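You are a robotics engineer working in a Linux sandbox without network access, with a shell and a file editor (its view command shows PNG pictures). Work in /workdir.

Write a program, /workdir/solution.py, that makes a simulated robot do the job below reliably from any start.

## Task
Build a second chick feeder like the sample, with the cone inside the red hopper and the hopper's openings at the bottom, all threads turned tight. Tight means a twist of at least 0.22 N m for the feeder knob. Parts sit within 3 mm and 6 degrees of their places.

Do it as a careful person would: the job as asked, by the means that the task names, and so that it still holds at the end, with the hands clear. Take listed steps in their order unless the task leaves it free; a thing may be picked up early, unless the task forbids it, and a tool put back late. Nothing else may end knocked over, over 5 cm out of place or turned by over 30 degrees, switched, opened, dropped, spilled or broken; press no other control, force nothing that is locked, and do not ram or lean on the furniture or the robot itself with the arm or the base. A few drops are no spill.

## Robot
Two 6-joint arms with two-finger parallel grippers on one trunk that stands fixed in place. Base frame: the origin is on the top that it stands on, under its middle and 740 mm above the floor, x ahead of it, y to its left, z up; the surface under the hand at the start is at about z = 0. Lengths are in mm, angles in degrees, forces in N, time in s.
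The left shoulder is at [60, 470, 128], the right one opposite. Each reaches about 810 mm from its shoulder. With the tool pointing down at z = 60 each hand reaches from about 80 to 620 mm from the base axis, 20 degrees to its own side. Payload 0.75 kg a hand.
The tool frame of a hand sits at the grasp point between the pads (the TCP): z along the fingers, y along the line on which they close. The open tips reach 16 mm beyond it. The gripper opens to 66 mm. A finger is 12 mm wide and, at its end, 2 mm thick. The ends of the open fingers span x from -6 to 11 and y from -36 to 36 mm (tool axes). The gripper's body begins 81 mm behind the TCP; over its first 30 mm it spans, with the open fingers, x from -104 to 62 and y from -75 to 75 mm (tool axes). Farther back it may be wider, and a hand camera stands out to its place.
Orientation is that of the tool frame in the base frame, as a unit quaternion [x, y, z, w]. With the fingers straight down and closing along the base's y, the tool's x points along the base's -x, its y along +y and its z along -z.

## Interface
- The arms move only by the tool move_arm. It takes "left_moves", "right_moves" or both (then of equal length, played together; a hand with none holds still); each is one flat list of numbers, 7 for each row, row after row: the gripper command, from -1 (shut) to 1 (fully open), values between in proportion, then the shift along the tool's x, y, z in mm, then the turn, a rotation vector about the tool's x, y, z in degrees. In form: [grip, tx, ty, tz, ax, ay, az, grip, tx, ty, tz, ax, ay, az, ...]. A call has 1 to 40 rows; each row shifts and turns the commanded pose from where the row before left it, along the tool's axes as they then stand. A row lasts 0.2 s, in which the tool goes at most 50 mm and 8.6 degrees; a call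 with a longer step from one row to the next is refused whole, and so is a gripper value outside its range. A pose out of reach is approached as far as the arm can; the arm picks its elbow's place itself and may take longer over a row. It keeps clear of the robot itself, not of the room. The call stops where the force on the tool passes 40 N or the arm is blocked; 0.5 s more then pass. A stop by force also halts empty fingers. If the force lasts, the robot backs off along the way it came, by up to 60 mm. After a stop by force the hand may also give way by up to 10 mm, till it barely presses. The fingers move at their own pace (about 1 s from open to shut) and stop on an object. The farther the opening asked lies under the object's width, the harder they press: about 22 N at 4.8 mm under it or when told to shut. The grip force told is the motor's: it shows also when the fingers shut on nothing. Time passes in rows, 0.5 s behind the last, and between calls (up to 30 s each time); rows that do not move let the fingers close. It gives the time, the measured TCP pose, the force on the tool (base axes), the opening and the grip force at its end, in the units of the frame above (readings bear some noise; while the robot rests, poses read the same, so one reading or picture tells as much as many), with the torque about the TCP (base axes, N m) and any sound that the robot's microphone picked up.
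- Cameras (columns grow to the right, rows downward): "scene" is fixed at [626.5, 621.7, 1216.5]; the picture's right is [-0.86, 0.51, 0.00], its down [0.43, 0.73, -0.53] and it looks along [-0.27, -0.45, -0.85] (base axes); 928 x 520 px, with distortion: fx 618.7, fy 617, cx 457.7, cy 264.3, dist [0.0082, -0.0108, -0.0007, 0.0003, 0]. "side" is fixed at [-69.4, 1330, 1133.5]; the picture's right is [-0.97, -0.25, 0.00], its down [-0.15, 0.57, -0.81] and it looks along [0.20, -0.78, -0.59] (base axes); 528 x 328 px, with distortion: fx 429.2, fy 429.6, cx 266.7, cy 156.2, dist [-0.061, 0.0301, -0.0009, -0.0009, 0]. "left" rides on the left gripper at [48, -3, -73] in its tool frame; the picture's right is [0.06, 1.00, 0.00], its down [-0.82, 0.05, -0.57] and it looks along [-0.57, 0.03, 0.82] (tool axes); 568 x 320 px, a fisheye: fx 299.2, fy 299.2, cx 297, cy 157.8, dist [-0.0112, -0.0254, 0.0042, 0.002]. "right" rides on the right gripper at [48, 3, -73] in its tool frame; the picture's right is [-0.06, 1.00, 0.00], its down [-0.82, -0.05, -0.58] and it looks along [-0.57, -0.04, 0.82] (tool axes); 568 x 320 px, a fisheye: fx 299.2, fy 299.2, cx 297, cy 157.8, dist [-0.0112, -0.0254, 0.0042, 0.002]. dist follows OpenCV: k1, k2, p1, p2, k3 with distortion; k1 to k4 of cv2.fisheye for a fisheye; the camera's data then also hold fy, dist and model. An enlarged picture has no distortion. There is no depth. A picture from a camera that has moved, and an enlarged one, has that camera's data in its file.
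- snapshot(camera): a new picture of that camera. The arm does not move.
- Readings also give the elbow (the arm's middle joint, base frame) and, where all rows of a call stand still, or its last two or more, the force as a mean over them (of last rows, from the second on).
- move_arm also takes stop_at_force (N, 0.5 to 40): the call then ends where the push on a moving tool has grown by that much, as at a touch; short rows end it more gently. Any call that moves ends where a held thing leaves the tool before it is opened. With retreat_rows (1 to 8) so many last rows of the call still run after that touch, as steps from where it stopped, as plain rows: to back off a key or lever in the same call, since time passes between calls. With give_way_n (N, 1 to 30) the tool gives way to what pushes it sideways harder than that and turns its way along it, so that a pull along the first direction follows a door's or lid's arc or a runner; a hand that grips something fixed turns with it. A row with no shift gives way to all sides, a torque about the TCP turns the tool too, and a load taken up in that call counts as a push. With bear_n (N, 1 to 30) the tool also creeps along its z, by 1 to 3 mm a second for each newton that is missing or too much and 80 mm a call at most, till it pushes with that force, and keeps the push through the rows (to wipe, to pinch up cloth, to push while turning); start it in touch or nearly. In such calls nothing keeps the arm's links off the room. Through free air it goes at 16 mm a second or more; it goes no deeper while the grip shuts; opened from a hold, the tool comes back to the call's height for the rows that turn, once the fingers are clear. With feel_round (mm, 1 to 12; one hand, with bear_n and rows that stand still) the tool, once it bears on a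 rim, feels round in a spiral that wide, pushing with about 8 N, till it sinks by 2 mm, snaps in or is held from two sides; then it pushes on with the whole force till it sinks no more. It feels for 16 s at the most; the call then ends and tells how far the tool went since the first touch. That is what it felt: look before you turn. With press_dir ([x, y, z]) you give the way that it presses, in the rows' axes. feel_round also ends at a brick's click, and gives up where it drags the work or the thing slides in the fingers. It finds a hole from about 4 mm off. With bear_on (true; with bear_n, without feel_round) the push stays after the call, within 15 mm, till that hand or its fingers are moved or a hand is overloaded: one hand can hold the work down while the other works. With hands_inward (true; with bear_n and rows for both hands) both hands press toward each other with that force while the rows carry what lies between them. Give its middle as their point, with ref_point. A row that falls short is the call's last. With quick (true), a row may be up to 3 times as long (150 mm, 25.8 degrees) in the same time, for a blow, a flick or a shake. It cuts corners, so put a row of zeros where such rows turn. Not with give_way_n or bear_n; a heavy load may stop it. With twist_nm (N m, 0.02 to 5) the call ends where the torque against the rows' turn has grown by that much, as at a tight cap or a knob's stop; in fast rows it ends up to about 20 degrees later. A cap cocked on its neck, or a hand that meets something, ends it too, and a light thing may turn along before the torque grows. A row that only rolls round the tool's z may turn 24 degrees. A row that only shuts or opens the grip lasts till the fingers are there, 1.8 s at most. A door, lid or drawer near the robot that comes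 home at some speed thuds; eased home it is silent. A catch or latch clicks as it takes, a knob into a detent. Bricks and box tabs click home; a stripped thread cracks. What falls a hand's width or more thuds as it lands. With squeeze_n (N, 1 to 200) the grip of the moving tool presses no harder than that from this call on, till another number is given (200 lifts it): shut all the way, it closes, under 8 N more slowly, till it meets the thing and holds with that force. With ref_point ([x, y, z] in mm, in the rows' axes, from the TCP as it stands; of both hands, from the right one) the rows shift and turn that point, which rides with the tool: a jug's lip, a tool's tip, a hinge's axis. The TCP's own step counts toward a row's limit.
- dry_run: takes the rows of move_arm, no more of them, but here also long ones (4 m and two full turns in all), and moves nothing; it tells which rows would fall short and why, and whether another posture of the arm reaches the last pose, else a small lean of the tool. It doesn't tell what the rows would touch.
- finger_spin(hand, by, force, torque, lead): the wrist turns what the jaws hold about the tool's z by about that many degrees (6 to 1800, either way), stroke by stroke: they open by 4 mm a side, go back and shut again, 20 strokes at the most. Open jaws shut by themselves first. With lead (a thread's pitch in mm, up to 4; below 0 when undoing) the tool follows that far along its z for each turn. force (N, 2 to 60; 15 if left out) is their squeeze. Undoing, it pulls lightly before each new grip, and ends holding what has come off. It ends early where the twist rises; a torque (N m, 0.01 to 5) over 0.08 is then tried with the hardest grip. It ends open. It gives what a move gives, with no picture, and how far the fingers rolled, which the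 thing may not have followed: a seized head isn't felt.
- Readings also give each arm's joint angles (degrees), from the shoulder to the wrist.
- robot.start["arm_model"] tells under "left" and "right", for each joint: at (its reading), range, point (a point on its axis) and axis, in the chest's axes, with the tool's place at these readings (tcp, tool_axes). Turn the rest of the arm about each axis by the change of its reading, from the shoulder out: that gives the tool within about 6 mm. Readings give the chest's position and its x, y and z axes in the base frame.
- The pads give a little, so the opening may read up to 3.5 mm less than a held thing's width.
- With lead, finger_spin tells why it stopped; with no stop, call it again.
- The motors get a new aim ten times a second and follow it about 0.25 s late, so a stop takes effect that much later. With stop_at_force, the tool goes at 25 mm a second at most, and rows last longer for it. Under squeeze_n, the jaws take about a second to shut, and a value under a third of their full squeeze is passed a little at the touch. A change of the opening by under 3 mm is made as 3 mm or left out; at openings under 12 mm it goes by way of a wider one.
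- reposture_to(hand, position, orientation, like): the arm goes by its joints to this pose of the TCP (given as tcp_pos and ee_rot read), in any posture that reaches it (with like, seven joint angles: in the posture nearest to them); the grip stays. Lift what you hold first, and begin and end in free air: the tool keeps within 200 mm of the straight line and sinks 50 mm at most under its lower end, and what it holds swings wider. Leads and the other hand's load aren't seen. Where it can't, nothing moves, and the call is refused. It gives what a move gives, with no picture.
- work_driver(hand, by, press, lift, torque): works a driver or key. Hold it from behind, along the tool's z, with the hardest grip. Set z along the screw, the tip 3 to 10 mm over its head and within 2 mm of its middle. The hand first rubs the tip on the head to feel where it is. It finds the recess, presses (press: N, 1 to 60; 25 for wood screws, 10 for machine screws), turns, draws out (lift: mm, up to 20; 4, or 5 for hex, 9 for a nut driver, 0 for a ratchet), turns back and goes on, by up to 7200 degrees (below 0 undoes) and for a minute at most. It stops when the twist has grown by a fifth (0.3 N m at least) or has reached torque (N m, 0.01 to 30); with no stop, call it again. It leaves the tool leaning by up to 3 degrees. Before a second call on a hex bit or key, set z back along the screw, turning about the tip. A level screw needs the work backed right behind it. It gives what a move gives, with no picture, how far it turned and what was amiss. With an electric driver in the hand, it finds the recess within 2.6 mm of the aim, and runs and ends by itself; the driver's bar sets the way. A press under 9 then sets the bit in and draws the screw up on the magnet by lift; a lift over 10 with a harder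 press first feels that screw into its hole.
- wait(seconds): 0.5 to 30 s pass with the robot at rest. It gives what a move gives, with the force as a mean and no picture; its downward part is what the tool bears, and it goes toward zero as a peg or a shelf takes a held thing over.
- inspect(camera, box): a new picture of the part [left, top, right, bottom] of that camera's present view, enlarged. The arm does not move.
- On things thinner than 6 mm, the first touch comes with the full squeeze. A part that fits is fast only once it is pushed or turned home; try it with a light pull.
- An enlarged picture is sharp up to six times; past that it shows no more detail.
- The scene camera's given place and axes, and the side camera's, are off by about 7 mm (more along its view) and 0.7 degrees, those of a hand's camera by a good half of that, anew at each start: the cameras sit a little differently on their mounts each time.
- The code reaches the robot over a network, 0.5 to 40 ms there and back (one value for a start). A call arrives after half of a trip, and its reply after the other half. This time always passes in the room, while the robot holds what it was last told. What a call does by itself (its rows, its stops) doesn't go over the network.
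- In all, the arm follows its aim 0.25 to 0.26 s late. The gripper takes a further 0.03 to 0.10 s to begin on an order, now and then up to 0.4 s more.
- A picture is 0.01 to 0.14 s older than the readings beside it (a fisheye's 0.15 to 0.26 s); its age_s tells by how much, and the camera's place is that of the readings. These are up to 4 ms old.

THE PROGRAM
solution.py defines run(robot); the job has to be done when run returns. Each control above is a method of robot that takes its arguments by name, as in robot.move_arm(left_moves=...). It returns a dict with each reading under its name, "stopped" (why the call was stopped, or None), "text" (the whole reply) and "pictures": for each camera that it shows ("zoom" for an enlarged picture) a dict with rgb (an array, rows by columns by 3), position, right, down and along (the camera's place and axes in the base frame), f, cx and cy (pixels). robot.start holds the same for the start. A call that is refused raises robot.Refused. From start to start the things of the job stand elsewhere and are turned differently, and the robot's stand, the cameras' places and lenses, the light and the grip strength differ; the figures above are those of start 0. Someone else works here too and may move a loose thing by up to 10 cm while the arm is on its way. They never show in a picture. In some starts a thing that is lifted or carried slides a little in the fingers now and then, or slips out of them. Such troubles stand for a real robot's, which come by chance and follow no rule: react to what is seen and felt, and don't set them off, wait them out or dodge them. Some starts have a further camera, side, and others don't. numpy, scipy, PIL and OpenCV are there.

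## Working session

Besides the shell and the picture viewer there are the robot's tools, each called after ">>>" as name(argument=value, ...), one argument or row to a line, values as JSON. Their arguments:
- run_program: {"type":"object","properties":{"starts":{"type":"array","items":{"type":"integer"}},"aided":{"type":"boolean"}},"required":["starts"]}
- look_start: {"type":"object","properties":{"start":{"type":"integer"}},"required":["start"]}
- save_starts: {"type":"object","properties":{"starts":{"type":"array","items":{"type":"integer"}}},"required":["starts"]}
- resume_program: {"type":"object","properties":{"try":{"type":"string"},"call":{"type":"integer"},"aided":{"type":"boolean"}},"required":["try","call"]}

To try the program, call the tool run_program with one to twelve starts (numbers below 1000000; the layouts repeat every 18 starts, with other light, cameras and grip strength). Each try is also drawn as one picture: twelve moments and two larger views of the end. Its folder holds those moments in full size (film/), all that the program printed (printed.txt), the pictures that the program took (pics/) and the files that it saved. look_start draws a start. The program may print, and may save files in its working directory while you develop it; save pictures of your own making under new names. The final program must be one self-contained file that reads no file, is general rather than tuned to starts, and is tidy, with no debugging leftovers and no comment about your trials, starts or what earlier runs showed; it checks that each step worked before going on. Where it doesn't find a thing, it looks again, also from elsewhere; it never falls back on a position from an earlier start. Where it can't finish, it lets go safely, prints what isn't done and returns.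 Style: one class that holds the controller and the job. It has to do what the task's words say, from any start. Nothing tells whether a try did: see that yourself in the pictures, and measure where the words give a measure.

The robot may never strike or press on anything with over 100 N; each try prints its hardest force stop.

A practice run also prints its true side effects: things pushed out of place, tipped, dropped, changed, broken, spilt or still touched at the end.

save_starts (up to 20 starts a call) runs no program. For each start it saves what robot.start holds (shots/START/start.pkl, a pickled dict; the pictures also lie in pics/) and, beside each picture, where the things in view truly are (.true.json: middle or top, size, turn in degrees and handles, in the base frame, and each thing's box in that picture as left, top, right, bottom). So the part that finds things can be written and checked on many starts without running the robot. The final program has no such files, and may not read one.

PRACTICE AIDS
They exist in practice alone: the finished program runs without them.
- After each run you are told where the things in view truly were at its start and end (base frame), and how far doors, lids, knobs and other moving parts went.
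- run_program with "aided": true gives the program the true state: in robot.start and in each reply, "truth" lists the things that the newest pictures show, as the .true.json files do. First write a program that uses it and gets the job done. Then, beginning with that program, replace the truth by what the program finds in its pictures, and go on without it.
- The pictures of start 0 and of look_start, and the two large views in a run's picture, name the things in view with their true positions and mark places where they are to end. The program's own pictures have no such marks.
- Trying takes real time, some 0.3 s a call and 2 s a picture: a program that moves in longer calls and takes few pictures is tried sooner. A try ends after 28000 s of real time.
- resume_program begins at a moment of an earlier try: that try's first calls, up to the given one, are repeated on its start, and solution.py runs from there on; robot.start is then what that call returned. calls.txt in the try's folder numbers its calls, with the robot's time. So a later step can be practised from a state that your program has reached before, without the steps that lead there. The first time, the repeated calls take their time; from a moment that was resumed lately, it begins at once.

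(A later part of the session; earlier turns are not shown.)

```bash
cd /workdir; wc -l src/*.py; cat src/z_job.py
```

```text
   351 src/a_head.py
   463 src/b_vision.py
   275 src/c_motion.py
   328 src/d_look.py
   190 src/e_handle.py
   375 src/z_job.py
  1982 total
    # ---- making room and bringing things within reach

    def worker(self):
        return self.nearest_first(self.things["dish"][:3, 3])[0]

    def free_spots(self, radius, without):
        """Spots on the table where something that wide has room, with how much room it has."""
        spots = box_points((120, -480, 0), (440, 480, 0), 10)[::2, :2]
        x, y, size = np.array(self.obstacles(without)).T[:3]
        return spots, (np.hypot(spots[:, :1] - x, spots[:, 1:] - y) - size).min(1) - radius

    def awkwardness(self, spot):
        """How far a dish at this spot lies beyond the arms' easy reach."""
        away = {hand: self.distance(hand, spot) for hand in HANDS}
        limits = [3 * (min(away.values()) - 495), 190 - length(spot)]
        for name, limit, needed in (("rack", 510, self.slots), ("ring", 600, True)):
            if needed and name in self.things:
                limits.append(away[self.nearest_first(self.things[name][:3, 3])[0]] - limit)
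        return np.maximum(limits, 0).sum()

    def place_dish(self):
        """Carries the dish, just off the table, to where the arms can work on it, if it isn't there."""
        dish = self.things["dish"]
        here = dish[:2, 3]
        if self.awkwardness(here) < 45:
            return
        spots, room = self.free_spots(85, dish)
        columns = self.obstacles(dish)
        costs = [self.awkwardness(spot) + 0.05 * length(spot - here) + max(0, 35 - gap) for spot, gap in zip(spots, room)]
        wanted = min(clearance(np.array([[*here, 10]]), columns) - 1, 85 + 10)
        over_tube = 33 * any(part == "tube" for part, _ in self.fitted)
        takes = [self.way_to_take(hand, "dish", dish, moved(grip, (0, 0, over_tube)))
                 for grip in grips_on("dish") for hand in HANDS]
        for index in np.argsort(costs):
            spot = spots[index]
            if costs[index] > self.awkwardness(here) - 15:
                return
            if room[index] < 10 or clearance(np.linspace((*here, 10), (*spot, 10), 30), columns) < wanted:
                continue
            for take in (take for take in takes if take.room >= 6):
                heading = take.heading + self.bearing(take.hand, spot) - self.bearing(take.hand, here)
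                leave = self.best_heading(take.hand, upright(*spot), take.grip, (0, way_in("dish")), (), 40, columns, [heading])
                if leave.room >= 6:
                    self.pick("dish", take, lift=6)
                    self.put_down(take.hand, upright(*spot, 0, heading))
                    self.calibrate(take.hand, 4, new_spot=True)
                    return self.calibrate(OTHER[take.hand], 4)

    # ---- fitting a part

    def next_seat(self, name):
        """Where on the dish the part belongs; bars fill the holes from the far side on."""
        if name != "bar":
            return upright(z=SEAT[name])
        taken = [place[:2, 3] for part, place in self.fitted if part == "bar"]
        free = [socket for socket in SOCKETS if all(length(socket - other) > 1 for other in taken)]
        hand = self.nearest_first(self.things["rack"][:3, 3])[0]
        socket = max(free, key=lambda socket: self.distance(hand, carry(self.things["dish"], (*socket, 0))))
        return upright(*socket, SEAT[name])

    def plan(self, name, seat):
        """The best way to take the part such that the same hand can fit it at the seat, or None."""
        pose, grips, plans = self.things.get(name), grips_on(name), []
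        for hand in HANDS:
            poses = [pose]
            if pose is None:
                poses = [min(map(self.slot_pose, self.slots), key=lambda slot: self.distance(hand, slot[:3, 3]))]
            elif is_fallen(name, pose):
                poses = [pose, pose @ end_over_end(name)] if name == "bar" else []  # other parts are stood up first
                grips = [grip for grip in all_grips_on(name) if can_stand(name, grip)]
            for rank, grip in enumerate(grips):
                for take in (self.way_to_take(hand, name, each, grip) for each in poses):
                    if take.room < (0 if self.is_over(name, take.pose, seat) else 3):
                        continue
                    twist = twist_of(take.pose, spun(take.pose, take.heading)[:3, 0])
                    for short in (0, 10, 20, 30, 40) if name == "cone" else (0,):
                        fitting = self.way_to_seat(hand, name, seat, grip, twist, short)
                        if fitting.room > LEAST_ROOM[name]:
                            merit = take.merit + fitting.merit - 10 * rank / len(grips) - short / 5
                            plans.append(altered(take, merit=merit, short=short))
        return max(plans, key=lambda plan: plan.merit, default=None)

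    def is_over(self, name, pose, seat):
        """Whether the part has found its way in, to whatever depth."""
        return length(pose[:2, 3] - seat[:2, 3]) < max(8, SOLIDS[name].profile[0, 0]) and lean_of(pose) < 20

    def fetch(self, name, seat):
        """Gets the part into a hand that can fit it, and tells which hand that is."""
        plan = self.plan(name, seat)
        in_reach = any(self.way_to_seat(self.worker(), name, seat, grip).room > -np.inf for grip in grips_on(name))
        for step in range(3):
            pose = self.things.get(name)
            if plan or pose is None or not in_reach or self.is_over(name, pose, seat) or (step and not is_fallen(name, pose)):
                break
            self.restage(name)
            plan = self.plan(name, seat)
        if plan is None:
            self.things.pop(name, None)
            self.dish_is_placed = False
            raise Setback(f"no hand can fit the {name}")
        lift = 32
        if self.is_over(name, plan.pose, seat):
            lift = 0 if name == "knob" else max(ENTRY[name] + 24 - plan.pose[2, 3], 12)
        self.pick(name, plan, lift)
        return plan.hand

    def watch(self, hand):
        """Has the other hand's camera measure the dish and the held part against each other."""
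        held, observer = self.arms[hand].held, OTHER[hand]
        dish = self.measure(observer, "dish", self.things["dish"])
        guess = self.tool(hand) @ held.pose
        part = dish and self.measure(observer, held.name, guess, 8, (6, 6, 6, 4, 4, 4), own=guess)
        if not part:
            return False
        self.things["dish"], held.pose = dish.pose, invert(self.tool(hand)) @ part.pose
        return True

    def mate(self, hand, local):
        """Sets the held part onto its seat."""
        held = self.arms[hand].held
        name, seat = held.name, self.things["dish"] @ local
        choice = self.way_to_seat(hand, name, seat, held.grip, held.twist, held.short)
        if choice.room < LEAST_ROOM[name] or (name != "bar" and not any(np.allclose(held.grip, grip) for grip in grips_on(name))):
            self.put_aside(hand)
            raise Setback(f"the {hand} hand can't fit the {name} as it holds it")
        turn = choice.heading + held.twist - yaw_of(seat)

        def over(height, aside=0):
            seat = self.things["dish"] @ local
            place = upright(*seat[:2, 3], seat[2, 3] + height - local[2, 3], yaw_of(seat) + turn)
            return place @ frame(position=(0, aside, 0)) @ invert(held.pose)

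        self.make_way(hand, seat[:3, 3])
        if name == "bar":
            self.travel(hand, over(ENTRY[name] + 22))
        else:
            asides = [0] if name == "ring" else np.array([1, -1]) * (SOLIDS[name].radius + 28)
            self.travel(hand, max((over(ROD_TOP + 20, aside) for aside in asides),
                                  key=lambda pose: self.joints_for(hand, pose)[2]))
        for attempt in range(5):
            self.check_hold(hand)
            if name == "ring" or attempt > (name != "bar") or (name == "bar" and lean_of(held.grip) < 142):
                if not (self.face(OTHER[hand], seat[:3, 3], 300, alone=False) and self.watch(hand)):
                    self.locate(hand, "dish", self.things["dish"])
            elif name == "bar" or not attempt:
                self.locate(hand, "dish", self.things["dish"])
            if name != "bar" and not attempt:
                self.glide(hand, over(ROD_TOP + 22), 8)
            if name in ("ring", "tube"):
                self.glide(hand, over(ENTRY[name] + 26), 6)
            self.glide(hand, over(ENTRY[name] + 13), 4)
            if name == "ring":
                self.watch(hand)
            self.advance(hand, over(ENTRY[name] + 1), held.pose[:3, 3])
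            if self.advance(hand, over(ENTRY[name] - 6), held.pose[:3, 3], slack=0.5, push=7) < 2:
                gap = self.seat(hand, over(local[2, 3] + held.short))
                held.seated = name != "bar" or gap > -2.2 or attempt > 1  # a bar that goes too deep has swung aside
                if held.seated:
                    return
            self.glide(hand, over(ENTRY[name] + 24), 4)
        raise Setback(f"the {name} doesn't find its way in")

    def seat(self, hand, goal):
        """Lowers a part that has found its way in, rocking it where it catches. Returns the gap that is left."""
        arm, held = self.arms[hand], self.arms[hand].held
        foot, held.seated = held.pose[:3, 3], True
        if held.name == "knob":
            return self.advance(hand, goal, foot, slack=1, push=5)
        for rocking in (0, 3, 4, 5):
            if rocking:
                for angle in np.array([1, -2, 2, -2, 1]) * rocking * (0.4 if held.name == "ring" else 1):
                    self.roll(hand, arm.aim[5] + angle)
            gap = (carry(self.tool(hand), foot) - carry(goal, foot))[2]
            if gap > 1.5 and self.push(hand) < 16:
                gap = self.advance(hand, goal, foot, 10, slack=1.2, beyond=0 if held.short else 1.5, push=6)
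            if gap < 1.5:
                break
        return gap

    def is_seated(self, hand, name, local):
        """Whether the hand's camera shows the part on its seat."""
        seat = self.things["dish"] @ local
        play = 6 if name == "knob" else 1.5  # the dish may shift while the knob is turned
        found = self.measure(hand, name, seat, 5 + play, (play, play, 8, 2, 2, 2), own=seat, least=0.62)
        return bool(found) and -5 < found.pose[2, 3] - seat[2, 3] < 3

    # ---- the knob

    def regrip(self, hand, angle, deepest=4.5):
        """Lets the knob go, rolls to the angle and takes it again where it now stands."""
        arm = self.arms[hand]
        knob = self.tool(hand) @ arm.held.pose
        self.follow(hand, [self.joints(hand)], touching=True)
        self.set_opening(hand, GRIPS["knob"].opening)
        self.roll(hand, angle)
        found = self.measure(hand, "knob", knob, 8, (6, 6, 6, 0.6, 0.6, 1), own=self.tool(hand) @ arm.held.pose)
        if found:
            knob = upright(*found.pose[:3, 3], yaw_of(self.tool(hand)) + 180)
            self.things["dish"][:2, 3] = knob[:2, 3]
            goal = knob @ arm.held.grip
            miss = goal[:3, 3] - self.tool(hand)[:3, 3]
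            if length(miss[:2]) > 3 or miss[2] > deepest:
                for height in (20, 9):
                    self.glide(hand, moved(goal, (0, 0, height)), 4)
            self.advance(hand, goal, (0, 0, PINCH))
        self.set_opening(hand, 0)
        arm.held.pose = invert(self.tool(hand)) @ knob

    def twist_home(self, hand):
        """Turns the seated knob in small steps, bearing on it to keep the dish still. Returns the twist."""
        arm, widths = self.arms[hand], {}
        self.regrip(hand, -60, deepest=2)
        lowest = (self.tool(hand) @ arm.held.pose @ arm.held.grip)[2, 3] - 7
        for angle in (-49, -38, -27, None):
            widths[arm.aim[5]] = self.width(hand)
            self.set_opening(hand, 42)
            self.roll(hand, min(widths, key=widths.get) - 6 if angle is None else angle)
            self.set_opening(hand, 0)
        twists = [0.0, 0.0]
        while len(twists) < 25 and min(twists[-2:]) < FULL_TWIST and self.tool(hand)[2, 3] > lowest:
            for _ in range(5):
                if self.push(hand) < 9 and self.tool(hand)[2, 3] > lowest:
                    self.shift_aim(hand, 1.3 * DOWN)
            self.roll(hand, arm.aim[5] + 3)
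            twists.append(self.reading[hand + "_moment"][2])
            if self.width(hand) > min(widths.values()) + 1.3 and len(twists) > 6:
                break
        self.roll(hand, arm.aim[5] - 3)
        return np.sort(twists)[-2]

    def tighten(self, hand):
        """Runs the knob down its thread, stroke by stroke, and turns it tight."""
        self.park(OTHER[hand])
        wanted = FULL_TWIST
        for _ in range(18):
            if not self.roll(hand, 150, twist_nm=SEATED_TWIST) or self.reading[hand + "_moment"][2] > 0.14:
                if self.twist_home(hand) >= wanted:
                    return
                wanted = max(wanted - 0.025, LEAST_TWIST)
            self.regrip(hand, -150)
        raise Setback("the knob doesn't come tight")

    # ---- finding a part again

    def is_missing(self, name):
        spare_bars = len(self.slots) >= ORDER[len(self.fitted):].count("bar")
        return name not in self.things and not (name == "bar" and spare_bars)

    def look_at_seat(self, name, local):
        """Whether the part is on its seat. If it is caught above it, notes where."""
        seat = self.things["dish"] @ local
        for hand in self.nearest_first(seat[:3, 3]):
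            if not self.face(hand, carry(seat, (0, 0, SOLIDS[name].height / 2)), 240, tilts=(20, 40, 0)):
                continue
            dish = self.measure(hand, "dish", self.things["dish"])  # the part may hide too much of it
            if dish:
                self.things["dish"], seat = dish.pose, dish.pose @ local
            if name != "knob" and self.is_seated(hand, name, local):
                return True
            turns = TURNS.get(name, (0,))
            found = self.measure(hand, name, moved(seat, (0, 0, 6)), 20, (5, 5, 15, 6, 6, 10), turns, own=seat, least=0.7)
            lowest = seat[2, 3] + (-5 if name == "knob" else 2)
            if found and self.is_over(name, found.pose, seat) and found.pose[2, 3] > lowest:
                self.things[name] = found.pose
                break
        return False

    def look_at_rack(self):
        """Notes the bars that stand in slots which were thought empty."""
        for hand in self.nearest_first(self.things["rack"][:3, 3])[:1]:
            if self.face(hand, carry(self.things["rack"], (0, 0, 50)), 300):
                for slot in RACK_SLOTS.tolist():
                    pose = self.slot_pose(slot)
                    if slot not in self.slots and self.measure(hand, "bar", pose, 4, (3, 3, 1.2, 1, 1, 1), own=pose, least=0.7):
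                        self.slots.append(slot)

    def find(self, name, local):
        """Looks for a part that is missing, nearest places first. True if it turns out to be on its seat."""
        last = self.last_places.get(name)
        if last is not None and length((last - self.things["dish"][:3, 3])[:2]) < 130 and self.look_at_seat(name, local):
            return True
        if name == "bar" and self.is_missing(name) and length((last - self.things["rack"][:3, 3])[:2]) < 140:
            self.look_at_rack()
        if not self.is_missing(name):
            return False
        for hand in self.tour(last):
            view = self.look(hand)
            fallen, found = self.find_fallen(hand, view, name), self.find_standing(hand, view, name)
            if fallen and (not found or fallen.score > found.score + 0.08):
                found = self.confirm(hand, name, fallen)
            if found:
                reverse = is_reversed(found.view, name, found.pose)
                self.things[name] = found.pose @ end_over_end(name) if reverse else found.pose
                return False
        del self.things["dish"]
        raise Setback(f"the {name} can't be found")

    # ---- the whole job

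    def survey(self):
        """Calibrates both arms on the dish and finds all the things on the table."""
        for hand in HANDS:
            self.bend_elbow(hand)
        self.require("dish")
        for hand in self.nearest_first(self.things["dish"][:3, 3]):
            self.calibrate(hand, 8)
        self.search(["sample", "ring", "rack", "tube", "lid", "cone", "knob"])
        self.require("rack")
        self.surveyed = True

    def release(self):
        """Frees a hand whose part has left it or is on the dish already."""
        for hand, arm in self.arms.items():
            if arm.held and (arm.held.seated or arm.held.name == "dish" or not self.is_holding(hand)):
                self.let_go(hand, arm.held.name)

    def install(self, name, local):
        """One go at fitting a part, from wherever it is: on the table, in a hand or lost."""
        self.release()
        hand = next((hand for hand in HANDS if self.arms[hand].held), None)
        if "dish" not in self.things and name in ("cone", "bar", "ring"):
            self.dish_is_placed = False
        self.require("dish")
        if hand is None:
            if not self.dish_is_placed:
                self.place_dish()
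                self.dish_is_placed = True
            if self.is_missing(name) and self.find(name, local):
                return
            hand = self.fetch(name, self.things["dish"] @ local)
        if not self.arms[hand].held.seated:
            self.mate(hand, local)
        if name == "knob":
            self.tighten(hand)
        self.let_go(hand, name)
        if not self.is_seated(hand, name, local):
            raise Setback(f"the {name} isn't seen on its seat")

    def withdraw(self, hand):
        """Puts down what the hand still holds and draws it back."""
        self.release()
        if self.arms[hand].held:
            self.require("dish")
            self.put_aside(hand)
        self.park(hand)

    def persist(self, step, *arguments):
        """Goes at a step till it works; False if it doesn't."""
        setbacks = []
        while len(setbacks) < PATIENCE and all(setbacks.count(kind) < 4 for kind in setbacks):
            self.unrest = 4 * (len(setbacks) - len(set(setbacks)))
            try:
                step(*arguments)
                return True
            except (Setback, self.robot.Refused) as setback:
                setbacks.append(str(setback))
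                print(f"Setback: {setback}.")
        return False

    def build(self):
        going = self.surveyed or self.persist(self.survey)
        while going and len(self.fitted) < len(ORDER):
            name = ORDER[len(self.fitted)]
            local = self.next_seat(name)
            going = self.persist(self.install, name, local)
            if going:
                self.fitted.append((name, local))
        for hand in HANDS:
            self.persist(self.withdraw, hand)
        left = ORDER[len(self.fitted):]
        print(f"Not done. Still to fit: {', '.join(left)}." if left else "The feeder is built and its knob is tight.")


def run(robot):
    FeederBuilder(robot).build()
```

```bash
cd /workdir; cat src/d_look.py
```

```text
    # ---- looking

    def take_view(self, camera, target=None, radius=0.0):
        """A new picture; with a target, enlarged round a ball there. None if that is out of sight."""
        if target is None:
            picture = self.robot.snapshot(camera=camera)["pictures"][camera]
        else:
            lens = self.lenses[camera]
            eye = self.tool(camera) @ self.arms[camera].mount if camera in HANDS else camera_of(lens)
            x, y, z = carry(invert(eye), target)
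            if z < 20:
                return None
            half = max(radius * length((x, y, z)) / z**2, 0.1)
            corners = distort(lens, np.array([x, y]) / z + half * np.array([(-1, -1), (1, -1), (1, 1), (-1, 1)]))
            low = np.maximum(corners.min(0), 0).astype(int)
            high = np.minimum(corners.max(0), lens["rgb"].shape[1::-1]).astype(int)
            if (high - low).min() < 16:
                return None
            picture = self.robot.inspect(camera=camera, box=[*low.tolist(), *high.tolist()])["pictures"]["zoom"]
        eye, joints = camera_of(picture), None
        if camera in HANDS:
            arm = self.arms[camera]
            joints = backward(arm.shoulder, eye @ invert(arm.given_mount))
            eye = self.tool_at(camera, joints) @ arm.mount
        view = view_of(picture, eye)
        view.joints = joints
        return view

    def look(self, camera, target=None, radius=0.0):
        """A new view in which the robot's own hands are masked."""
        view = self.take_view(camera, target, radius)
        for hand in HANDS if view else ():
            tool, fingers = self.tool(hand), finger_points(self.width(hand))
            if hand == camera:
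                tool = view.camera @ invert(self.arms[hand].mount)
            for side in (fingers[fingers[:, 1] > 0], fingers[fingers[:, 1] < 0]):
                blot_out(view, carry(tool, side[side[:, 2] > -30]))
                blot_out(view, carry(tool, side[side[:, 2] < -25]))
            if hand != camera:
                for middle, size in self.limbs(hand)[1:]:
                    blot_out(view, middle + box_points((-0.75 * size,) * 3, (0.75 * size,) * 3, 99))
        return view

    def screens(self, without=()):
        """What may hide things: all parts on the table and in the hands, but those at the given poses."""
        pieces = self.pieces() + [(arm.held.name, self.tool(hand) @ arm.held.pose)
                                  for hand, arm in self.arms.items() if arm.held]
        return [(name, pose) for name, pose in pieces
                if not any(name == other and np.allclose(pose, place, atol=0.01) for other, place in without)]

    def measure(self, camera, name, guess, span=12.0, doubt=ON_TABLE, turns=(0,), own=None, others=(), least=0.55):
        """Fits a thing near the guess, or the other guesses, in an enlarged view; None if it isn't borne out."""
        model = self.model(name)
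        size = max(length(carry(place, solid_points(part)) - model.middle).max() for part, place in model.pieces)
        size += 25 * bool(model.lines)
        view = self.look(camera, carry(guess, model.middle), min(size, 125) + span + 4)
        if view is None:
            return None
        own = self.things.get(name, guess) if own is None else own
        view.screens = self.screens([(part, own @ place) for part, place in model.pieces])
        found = best_fit(view, model, [guess, *others], doubt, span, turns)
        found.view = view
        return found if found.score > least else None

    def viewpoints(self, hand, target, distances, tilts=(0, 20, 40, -15), turns=(0, 30, -30, 60, -60, 95, -95)):
        """Free poses from which the hand's camera has the target in the clear part of its picture."""
        hull, columns, screens = self.hull(hand), self.surroundings(hand), self.screens()
        eye, sight = self.arms[hand].mount[:3, 3], euler("y", -21)[:, 2]
        for distance in distances:
            for tilt in tilts:
                for turn in turns:
                    axes = pointing(self.bearing(hand, target) + turn, tilt)
                    pose = frame(axes, target - axes @ (eye + distance * sight))
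                    if not self.reaches(hand, pose, 4) or clearance(carry(pose, hull), columns) < 30:
                        continue
                    if not any(screened(SOLIDS[name].profile, carry(invert(place), [target]),
                                        carry(invert(place), carry(pose, eye)), 60)[0]
                               for name, place in screens if name != "dish"):
                        yield pose

    def peer(self, hand, pose):
        """Takes the hand to a pose to look from, and its fingers out of the camera's way."""
        self.travel(hand, pose)
        if not self.arms[hand].held and self.arms[hand].opening < OPEN:
            self.set_opening(hand, OPEN)

    def face(self, hand, target, distance, alone=True, **options):
        """Takes the hand's camera to where it sees the target well; False if there is no such place."""
        if alone:
            self.make_way(hand, target)
        for pose in self.viewpoints(hand, target, distance * np.array([1, 1.25, 1.55, 1.9]), **options):
            if self.free_route(hand, pose):
                self.peer(hand, pose)
                return True
        return False

    def make_way(self, hand, place):
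        """Parks the other hand if it stands anywhere near the place."""
        if min(length(middle[:2] - place[:2]) for middle, _ in self.limbs(OTHER[hand])) < 330:
            self.park(OTHER[hand])

    # ---- finding the parts

    def tour(self, near=None):
        """Takes the hands to one outlook after another, first over a given place, and names each hand there."""
        for hand in self.nearest_first(near) if near is not None else ():
            if self.face(hand, near * (1, 1, 0), 330):
                yield hand
        for radius, tilt, bearings in ((230, -8, (55, 25, 80, -5)), (380, -5, (40, 65, 15, -15)), (200, 12, (70, 40, 10))):
            for hand in HANDS:
                for bearing in bearings:
                    self.park(OTHER[hand])
                    self.peer(hand, self.outlook(hand, bearing, radius, tilt))
                    yield hand

    def bare(self, view):
        """The view with all known things masked."""
        view = altered(view, blind=view.blind.copy(), maps={})
        for part, pose in self.screens():
            blot_out(view, carry(pose, solid_points(part)))
        if "rack" in self.things:
            blot_out(view, carry(self.things["rack"], box_points((*-RACK_HALF, 0), (*RACK_HALF, RACK_TOP), 300)))
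        return view

    def find_standing(self, hand, view, name, rough=False):
        """Spots a thing on the bare table in the view and confirms it in an enlarged one; or None."""
        model, colour = self.model(name), SOLIDS[name].colour if name in SOLIDS else "wood"
        small = name in ("bar", "cone", "tube", "lid", "knob")
        turns = TURNS.get(name, (0,))
        if name == "dish" and self.fitted:
            model = model_of([piece for piece in model.pieces if piece[0] != "bar"])
            turns = np.arange(21) * SOCKET_STEP / 3
        places = box_points((-60, -720, 0), (700, 720, 0), 3 if small else 6)[::2]
        for score, guess in spot(self.bare(view), model, colour, places):
            if score > (0.5 if name == "sample" else 0.62):
                doubt = (30, 30, 20, 4, 4, 8) if rough else (25, 25, 2, 0.6, 0.6, 8)
                found = self.measure(hand, name, guess, 10 if small else 25, doubt, turns)
                if found and self.is_credible(name, found):
                    return found
        return None

    def is_credible(self, name, found, least_seen=0.8):
        if name == "sample":
            return True
        colour = SOLIDS[name].colour if name in SOLIDS else "wood"
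        least = {"rack": 0.76, "dish": 0.62 if self.fitted else 0.68}.get(name, 0.68)
        return found.score > least and stands_out(found.view, self.model(name), found.pose, colour, least_seen) > 0.5

    def is_possible(self, view, name, pose):
        """Whether the part could rest so, on the table or on something but in nothing, and be seen there."""
        points, columns = carry(pose, solid_points(name)), self.obstacles()
        core = carry(pose, np.linspace((0, 0, 0), (0, 0, SOLIDS[name].height), 12))
        lowest, middle = points[:, 2].min(), part_model(name).middle
        twins = [place for part, place in self.pieces() if part == name]
        return (lowest > -9 and (lowest < 9 or clearance(points, columns) < 4)
                and all(length(carry(twin, middle) - carry(pose, middle)) > 22 for twin in twins)
                and clearance(core, [each for each in columns if each[4] > 30]) > 0
                and share_in_sight(view, part_model(name), pose) > 0.5)

    def hiding_places(self, name):
        """For each thing against which a part doesn't stand out: the thing, and places on and beside it."""
        circles = {"dish": [(30, 11), (60, 24), (115, 0)], "ring": [(0, 0), (57, 12), (110, 0)], "sample": [(57, 102), (115, 0)]}
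        if len(self.fitted) >= ORDER.index("ring"):
            circles["dish"] = [(57, 102), (115, 0)] + [(0, 102), (60, 24)] * (name == "ring")
        places = {thing: [radius * toward(angle) + (0, 0, z) for radius, z in circles[thing]
                          for angle in np.linspace(0, 360, radius // 9 + 1, endpoint=False)] for thing in circles}
        places["rack"] = [(x, y, RACK_TOP * (abs(x) < 50 and abs(y) < 100))
                          for x in range(-75, 76, 50) for y in range(-125, 126, 50)]
        return [(thing, carry(self.things[thing], places[thing])) for thing in ("dish", "rack", "ring", "sample")
                if thing in self.things]

    def examine(self, hand, name, guess):
        """Fits a fallen part in an enlarged view; None if it isn't there."""
        middle = part_model(name).middle
        others = [guess @ end_over_end(name)] * (name == "cone")
        if name in ("lid", "knob"):
            others = [moved(rest, carry(guess, middle) - carry(rest, middle)) for rest in resting_poses(name)]
        found = self.measure(hand, name, guess, 6, ANYHOW, TURNS.get(name, (0,)), others=others)
        if found is None or not self.is_possible(found.view, name, found.pose):
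            return None
        found.score = trust_in(found.view, name, found)
        return found if found.score > 0.69 else None

    def comb(self, hand, view, name, places):
        """The fits that enlarged views bear out for a part that stands or lies near one of the places."""
        view.screens = self.screens()
        places = places[in_sight(view, project(view, places)) & (np.abs(places[:, :2] - (330, 0)) < (390, 700)).all(1)]
        results = [self.examine(hand, name, guess) for guess in spot_anyhow(view, name, places, self.is_possible)]
        return list(filter(None, results))

    def find_fallen(self, hand, view, name):
        """Looks for a part on the bare table, then on and beside each thing in view; or None."""
        places = patches(self.bare(view), name)
        if name in self.last_places:
            places = np.vstack([places, self.last_places[name] * (1, 1, 0) + box_points((-50, -50, 0), (50, 50, 0), 60)[::2]])
        results = self.comb(hand, view, name, places)
        for thing, places in self.hiding_places(name):
            if all(found.score < SURE for found in results) and in_sight(view, project(view, places)).mean() > 0.4:
                close = self.look(hand, places.mean(0) + (0, 0, 20), 150) or altered(view, maps={})
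                close.explained = [(self.model(thing), self.things[thing])]
                results += self.comb(hand, close, name, places)
        return max(results, key=lambda found: found.score, default=None)

    def confirm(self, hand, name, found):
        """Looks at a doubtful find from elsewhere, with the other hand's camera if it gets there; or None."""
        if found.score >= SURE:
            return found
        for observer in (OTHER[hand], hand):
            if self.face(observer, carry(found.pose, part_model(name).middle), 220):
                return self.examine(observer, name, found.pose)
        return found

    def search(self, names, rough=False):
        """Looks over the table till the named things are found. The sample only needs avoiding."""
        for count, hand in enumerate(self.tour()):
            view = self.look(hand)
            for name in names:
                found = name not in self.things and self.find_standing(hand, view, name, rough)
                if found:
                    self.things[name] = found.pose
            if all(name in self.things or (name == "sample" and count > 6) for name in names):
                return

    def require(self, name):
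        if name not in self.things:
            self.search([name], rough=not self.surveyed)
        if name not in self.things:
            raise Setback(f"the {name} can't be found")

    # ---- calibration

    def sight_fingers(self, hand):
        """Finds where the camera truly sits, from the outline of the fingers against the dish."""
        arm, results = self.arms[hand], []
        for opening in (40, 24):
            self.set_opening(hand, opening)
            view = self.take_view(hand, carry(self.tool(hand), (0, 0, 8)), 50)
            view.camera = arm.given_mount
            guesses = [frame(position=depth * arm.given_mount[:3, 2]) for depth in (-8, 0, 8)]
            results.append(best_fit(view, finger_model(self.width(hand)), guesses, (5, 5, 5, 0.4, 0.4, 0.4), 6))
        self.set_opening(hand, OPEN)
        tips = [carry(result.pose, (0, 0, FINGERTIP)) for result in results]
        if min(result.score for result in results) < 0.6 or length(tips[0] - tips[1]) > 2:
            return False
        arm.mount = arm.seen_mount = moved(arm.given_mount, (0, 0, FINGERTIP) - np.mean(tips, axis=0))
        return True

    def sight_dish(self, hand, spot_number):
        """Records one view of the dish for the calibration."""
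        known = sum(sighting.hand == hand for sighting in self.sightings) >= 3
        found = self.measure(hand, "dish", self.things["dish"], 20 if known else 70, (40, 40, 25, 5, 5, 8),
                             (0,) if known else (0, 17, -17), least=0.68)
        if found is None:
            return False
        self.sightings.append(SimpleNamespace(hand=hand, joints=found.view.joints, spot=spot_number,
                                              seen=invert(found.view.camera) @ found.pose))
        return True

    def solve_arms(self):
        """Fits joint offsets and camera mounts such that all views show the dish flat at one spot."""
        middle, tip = (0, 0, 28), frame(position=(0, 0, FINGERTIP))
        spots = sorted({sighting.spot for sighting in self.sightings})

        def adopt(values):
            for arm, own in zip(self.arms.values(), values[:24].reshape(2, 12)):
                arm.offsets = own[:6]
                arm.mount = tip @ frame(rotation_of(own[6:9]), own[9:]) @ invert(tip) @ arm.seen_mount

        def dish_in(sighting):
            return self.tool_at(sighting.hand, sighting.joints) @ self.arms[sighting.hand].mount @ sighting.seen

        def misses(values):
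            adopt(values)
            rows = []
            for sighting in self.sightings:
                x, y, yaw = values[24:].reshape(-1, 3)[spots.index(sighting.spot)]
                dish = dish_in(sighting)
                turns = dish[0, 2] * 57.3, dish[1, 2] * 57.3, wrap(yaw_of(dish) - yaw, SOCKET_STEP)
                rows.append(np.r_[(carry(dish, middle) - (x, y, 28)) / 0.5, np.divide(turns, 0.15)]
                            * min(1, 300 / length(sighting.seen[:3, 3])))
            return np.r_[np.ravel(rows), values[:24] / np.tile([2] * 6 + [0.4] * 3 + [0.4] * 3, 2)]

        latest = [dish_in([s for s in self.sightings if s.spot == number][-1]) for number in spots]
        start = np.r_[np.ravel([np.r_[arm.offsets, np.zeros(6)] for arm in self.arms.values()]),
                      np.ravel([(*dish[:2, 3], yaw_of(dish)) for dish in latest])]
        result = least_squares(misses, start, loss="soft_l1", f_scale=2, max_nfev=25)
        adopt(result.x)
        x, y, yaw = result.x[-3:]
        self.things["dish"] = upright(x, y, 0, yaw)
        return np.abs(result.fun[:-24]).reshape(-1, 6).max(1)

    def calibrate(self, hand, count, new_spot=False):
        """Views the dish from very different postures and refits the arms after each view."""
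        self.park(OTHER[hand])
        number = max((sighting.spot for sighting in self.sightings), default=0) + new_spot
        fingers_seen = self.arms[hand].seen_mount is not self.arms[hand].given_mount
        visited = []
        for _ in range(2 * count):
            dish = self.things["dish"][:3, 3] + (0, 0, 40)
            poses = [pose for pose in self.viewpoints(hand, dish, (300, 380, 480), turns=(0, 40, -40, 80, -80, 125, -125))
                     if pose[2, 3] > SAFE_HEIGHT + 25]
            nearest = min((length(pose[:3, 3] - dish) for pose in poses), default=0)
            poses = [pose for pose in poses if length(pose[:3, 3] - dish) < nearest + 130]
            if not poses:
                break
            postures = [self.joints_for(hand, pose) * (2, 1, 1, 1, 1, 0.5) for pose in poses]
            novelty = [min((length(posture - old) for old in visited), default=0) for posture in postures]
            visited.append(postures[np.argmax(novelty)])
            if not self.free_route(hand, poses[np.argmax(novelty)]):
                continue
            self.travel(hand, poses[np.argmax(novelty)])
            if not self.sight_dish(hand, number):
                number += 1
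                del self.things["dish"]
                self.require("dish")
                self.park(OTHER[hand])
                continue
            if self.solve_arms()[-1] > 12:
                number = self.sightings[-1].spot = number + 1
                self.solve_arms()
            if not fingers_seen:
                fingers_seen = self.sight_fingers(hand)
                self.solve_arms()
            count -= 1
            if count <= 0 and fingers_seen:
                return
        raise Setback(f"the {hand} hand's camera can't be calibrated")
```

```bash
cd /workdir; cat src/c_motion.py
```

```text
# ----------------------------------------------------------------------- controller and job

class FeederBuilder:
    def __init__(self, robot):
        self.robot = robot
        self.reading = robot.start
        self.lenses = robot.start["pictures"]
        self.arms = {}
        self.things = {}  # poses of the dish, the loose parts, the rack and the sample
        self.slots = RACK_SLOTS.tolist()  # places in the rack that still hold a bar
        self.fitted = []  # (name, pose on the dish) of the parts that are in place
        self.sightings = []  # views of the dish, from which the arms' errors are reckoned
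        self.surveyed = self.dish_is_placed = False
        self.random, self.unrest = np.random.default_rng(0), 0  # chance varies a choice that keeps failing
        self.bad_spots = []  # columns round the places where a part couldn't be set down
        self.last_places = {}  # where parts were when they were last seen or held
        for hand in HANDS:
            shoulder = np.add(robot.start["arm_model"][hand]["point"][1], robot.start["chest position"])
            mount = invert(self.read_pose(hand)) @ camera_of(self.lenses[hand])
            self.arms[hand] = SimpleNamespace(
                shoulder=shoulder, given_mount=mount, seen_mount=mount, mount=mount, offsets=np.zeros(6),
                aim=backward(shoulder, self.read_pose(hand)), sag=np.zeros(6), sense=np.zeros(6),
                opening=OPEN, held=None)

    # ---- where things are

    def read_pose(self, hand):
        return frame(Rotation.from_quat(self.reading[hand + "_ee_rot"]).as_matrix(), self.reading[hand + "_tcp_pos"])

    def joints(self, hand):
        return backward(self.arms[hand].shoulder, self.read_pose(hand))

    def tool_at(self, hand, joints):
        return forward(self.arms[hand].shoulder, joints + self.arms[hand].offsets)

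    def tool(self, hand):
        return self.tool_at(hand, self.joints(hand))

    def joints_for(self, hand, pose):
        return backward(self.arms[hand].shoulder, pose) - self.arms[hand].offsets

    def width(self, hand):
        return self.reading[hand + "_grip_width"]

    def is_holding(self, hand):
        held = self.arms[hand].held
        return held is not None and -4.5 < self.width(hand) - width_in(held.name, held.grip) < 2

    def push(self, hand, way=DOWN):
        return -np.dot(self.reading[hand + "_ft_force"], way)

    def bearing(self, hand, point):
        x, y = np.subtract(point[:2], self.arms[hand].shoulder[:2])
        return np.degrees(np.arctan2(y, x))

    def distance(self, hand, point):
        return length(np.subtract(point[:2], self.arms[hand].shoulder[:2]))

    def nearest_first(self, point):
        return sorted(HANDS, key=lambda hand: self.distance(hand, point))

    def reaches(self, hand, pose, spare=0.0):
        """Whether the joints allow the pose, with the arm clear of the mast."""
        joints = self.joints_for(hand, pose)
        links = np.linspace(self.arms[hand].shoulder, carry(pose, (0, 0, -WRIST_TO_TCP)), 20)
        return bool(((joints > JOINT_LOW + spare) & (joints < JOINT_HIGH - spare)).all()
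                    and length(links[:, :2]).min() > 60 + spare)

    def model(self, name):
        if name == "dish":
            return model_of([("dish", np.eye(4))] + self.fitted)
        if name == "rack":
            return rack_model(self.slots)
        return feeder_model() if name == "sample" else part_model(name)

    def pieces(self, without=None):
        """(name, pose) of all that stands on the table, but for the part at the pose `without`."""
        pieces = [(name, pose @ place) for thing, pose in self.things.items() if pose is not without
                  for name, place in self.model(thing).pieces]
        return [(name, pose) for name, pose in pieces if without is None or not np.allclose(pose, without)]

    def limbs(self, hand):
        """Balls (middle, radius) along the hand and the forearm."""
        arm, tool = self.arms[hand], self.tool(hand)
        azimuth, rise = (self.joints(hand) + arm.offsets)[:2]
        elbow = arm.shoulder + UPPER_ARM * euler("ZY", [azimuth, -rise])[:, 0]
        wrist = carry(tool, (0, 0, -WRIST_TO_TCP))
        balls = [(carry(tool, point), radius) for point, radius in (
            ((0, 0, -25), 45), ((0, 45, -90), 42), ((0, -45, -90), 42), ((0, 0, -150), 45), ((-75, 0, -130), 40))]
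        return balls + [(point, 45) for point in np.linspace(wrist, elbow, 6)]

    def obstacles(self, without=None):
        """Columns round the robot's stand and all that is on the table, but for the part at the pose `without`."""
        columns = [column((0, 0), 50, 0, 75), column((0, 0), 24, 75, 900), *self.bad_spots]
        columns += [column(arm.shoulder, 105, 0, 130) for arm in self.arms.values()]
        if "rack" in self.things:
            columns += rack_columns(self.things["rack"])
        if "sample" in self.things:
            columns.append(column(self.things["sample"][:2, 3], 87, 0, 108))
        return columns + [each for name, pose in self.pieces(without) if name != "slot" for each in columns_of(name, pose)]

    def surroundings(self, hand):
        """The obstacles, the other arm included."""
        return self.obstacles() + [column(ball, size, ball[2] - size, ball[2] + size) for ball, size in self.limbs(OTHER[hand])]

    def hull(self, hand):
        """Points on the hand and on what it holds, in the tool frame."""
        arm = self.arms[hand]
        points = [hand_points(max(self.width(hand), arm.opening))]
        if arm.held:
            points.append(carry(arm.held.pose, solid_points(arm.held.name)))
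        return np.vstack(points)

    # ---- moving

    def send(self, hand, aims, **options):
        """Commands the arm through the given joint angles."""
        arm = self.arms[hand]
        last, rows = forward(arm.shoulder, arm.aim), []
        for aim in [*aims, aims[-1]]:
            goal = forward(arm.shoulder, aim)
            step = invert(last) @ goal
            count = int(max(length(step[:3, 3]) / 48, length(vector_of(step)) / 8.4)) + 1
            poses = [between(last, goal, share) for share in np.linspace(0, 1, count + 1)]
            for step in (invert(before) @ after for before, after in zip(poses, poses[1:])):
                rows.append([2 * arm.opening / OPEN - 1, *step[:3, 3], *vector_of(step)])
            last = goal
        astray = False
        for first in range(0, len(rows), 40):
            moves = [float(value) for row in rows[first:first + 40] for value in row]
            self.reading = self.robot.move_arm(**{hand + "_moves": moves}, **options)
            astray = astray or "out of reach" in self.reading["text"]
            if self.reading["stopped"]:
                break
        arm.aim = aims[-1]
        if astray or self.reading["stopped"]:
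            arm.aim, arm.sense = self.joints(hand) + arm.sag, np.zeros(6)
        if arm.held and not arm.opening and not self.is_holding(hand):
            raise Setback(f"the {arm.held.name} isn't between the fingers any more")
        return not self.reading["stopped"]

    def bend_elbow(self, hand):
        """Draws in a stretched arm. Tipping the tool past the wrist's end bends the elbow the right way."""
        if self.reading[hand + "_joint angles"][3] < 24:
            azimuth, rise, bend, _, _, roll = self.joints(hand)
            self.send(hand, [np.array([azimuth, rise - bend / 2 + 6, 1, 0, 138, roll])])
            self.send(hand, [self.joints(hand) + (0, 15, 30, 0, -22, 0)])

    def follow(self, hand, path, touching=False, **options):
        """Takes the joints through the path, aiming ahead of each by its play and its sag."""
        arm = self.arms[hand]
        anchor, aims = self.joints(hand), []
        for joints in np.clip(path, JOINT_LOW - 4, JOINT_HIGH + 4):
            turning = np.abs(joints - anchor) > 0.06
            arm.sense = np.where(turning, np.sign(joints - anchor), arm.sense)
            anchor = np.where(turning, joints, anchor)
            aims.append(joints + arm.sag + arm.sense * JOINT_PLAY)
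        unhindered = self.send(hand, aims, **options)
        if unhindered and not touching:
            arm.sag = np.clip(arm.aim - self.joints(hand) - arm.sense * JOINT_PLAY, -4, 4)
        return unhindered

    def glide(self, hand, goal, pace=12.0, **options):
        """Moves the tool along a straight line, by pace mm a row on average."""
        start = self.tool(hand)
        step = invert(start) @ goal
        rows = int(max(length(step[:3, 3]) / pace, length(vector_of(step)) / 5)) + 3
        shares = np.sin(np.linspace(0, np.pi / 2, rows + 1)[1:])
        return self.follow(hand, [self.joints_for(hand, between(start, goal, s)) for s in shares], **options)

    def advance(self, hand, goal, point, stride=3.0, way=DOWN, slack=0.0, beyond=0.0, push=9.0):
        """Steps a point of the tool one way to where goal has it, or that far beyond, or till it pushes.

        Each step steers out what the point is off to the side by more than slack. Never turning
        back keeps the joints' friction steady. Returns how far short of its goal the point stays.
        """
        arm, target = self.arms[hand], carry(goal, point)
        miss = target - carry(self.tool(hand), point)
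        free, trailing = self.push(hand, way), 0.0
        for _ in range(60):
            gap, pushed = miss @ way, self.push(hand, way) - free
            if gap + beyond < 0.7 or pushed > push + 7 * (trailing <= 2) or trailing > 1.1 * push:
                break
            step = min(max(gap / 3, 3), stride, gap + beyond + 0.3)
            aside = (miss - gap * way) * max(0, 1 - slack / (length(miss - gap * way) + 1e-6))
            if not self.shift_aim(hand, step * way + 0.7 * aside):
                return (target - carry(self.tool(hand), point)) @ way
            miss = target - carry(self.tool(hand), point)
            trailing = max(0, trailing + step - 1.1 * (gap - miss @ way))
            if trailing < 1:
                free = (free + self.push(hand, way)) / 2
                arm.sag = arm.aim - self.joints(hand) - arm.sense * JOINT_PLAY
        return miss @ way

    def rising(self, hand, pose, height):
        """Poses from this one up to the height, drawn in or out as far as the arm's reach asks."""
        poses = [pose]
        outward = toward(self.bearing(hand, pose[:3, 3]))
        while poses[-1][2, 3] < height - 1:
            higher = moved(poses[-1], (0, 0, min(20, height - poses[-1][2, 3])))
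            options = (moved(higher, shift * outward) for shift in sorted(range(-100, 60, 5), key=abs))
            higher = next((option for option in options if self.reaches(hand, option)), None)
            if higher is None:
                break
            poses.append(higher)
        return poses

    def route(self, hand, goal, height):
        """Joint angles that lead up to the height, across and down to the goal, in steps of a row."""
        up, down = self.rising(hand, self.tool(hand), height), self.rising(hand, goal, height)[::-1]
        start, end = self.joints_for(hand, up[-1]), self.joints_for(hand, down[0])
        rows = int(max(np.abs((end - start) / (3.5, 3.5, 5, 6, 6, 7.5)).max(), 1)) + 1
        across = []
        for share in np.linspace(0, 1, rows + 1)[1:-1]:
            pose = self.tool_at(hand, start + share * (end - start))
            across.append(self.rising(hand, pose, up[-1][2, 3] + share * (down[0][2, 3] - up[-1][2, 3]))[-1])
        path = [self.joints_for(hand, pose) for pose in up + across + down]
        return path[1:-1] + [path[-1] + share * (path[-2] - path[-1]) for share in (0.4, 0.12, 0)]

    def free_route(self, hand, goal, least=3.0):
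        """A route that is clear of all that is known and high over all that may have moved, or None."""
        hull, columns, start = self.hull(hand), self.surroundings(hand), self.tool(hand)
        wanted = min(14, *(clearance(carry(pose, hull), columns) - 3 for pose in (start, goal)))
        high = SAFE_HEIGHT - min(carry(moved(pose, -pose[:3, 3]), hull)[:, 2].min() for pose in (start, goal))
        step = invert(start) @ goal
        near = length(goal[:2, 3] - start[:2, 3]) < 90 and length(vector_of(step)) < 45 and wanted > 3
        best = (-np.inf, None)
        for height in [0, max(start[2, 3], goal[2, 3]) + 25] * bool(near) + [high, high + 40, high + 90, high - 40]:
            path = self.route(hand, goal, height)
            room = min(clearance(carry(self.tool_at(hand, joints), hull), columns) for joints in path)
            best = max(best, (room, path), key=lambda option: option[0])
            if room >= wanted:
                break
        return best[1] if best[0] >= min(wanted, least) else None

    def travel(self, hand, goal, detour=True):
        """Takes the tool to the goal; where there is no direct route, with both arms drawn back first."""
        if not self.reaches(hand, goal, -4):
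            raise Setback(f"the {hand} hand can't reach its goal")
        path = self.free_route(hand, goal)
        if path is None:
            for each in (OTHER[hand], hand) if detour else ():
                self.park(each)
            path = self.free_route(hand, goal, -1)
        if path is None:
            raise Setback(f"the {hand} hand has no free way")
        if not self.follow(hand, path):
            raise Setback(f"the {hand} hand met something on its way")

    def outlook(self, hand, bearing, radius=230.0, tilt=-8.0):
        """A pose high over the table at that bearing from the shoulder, counted toward the middle."""
        axes = euler("z", INWARD[hand] * bearing)
        return frame(pointing(INWARD[hand] * bearing, tilt),
                     self.arms[hand].shoulder * (1, 1, 0) + axes @ (radius, 0, 330))

    def park(self, hand):
        home = self.outlook(hand, 5, 270, 0)
        if length(home[:3, 3] - self.tool(hand)[:3, 3]) > 30:
            self.travel(hand, home, detour=False)

    def shift_aim(self, hand, shift):
        arm = self.arms[hand]
        aim, shares = forward(arm.shoulder, arm.aim), np.linspace(0, 1, int(length(shift) / 3.5) + 2)[1:]
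        return self.send(hand, [backward(arm.shoulder, moved(aim, share * shift)) for share in shares])

    def roll(self, hand, angle, **options):
        """Turns the last joint alone to that angle."""
        aim = self.arms[hand].aim
        angles = np.linspace(aim[5], angle, int(abs(angle - aim[5]) / 58) + 2)[1:]
        return self.send(hand, [np.r_[aim[:5], angle] for angle in angles], **options)

    def set_opening(self, hand, opening, **options):
        self.arms[hand].opening = float(np.clip(opening, 0, OPEN))
        self.send(hand, [self.arms[hand].aim], **options)
```

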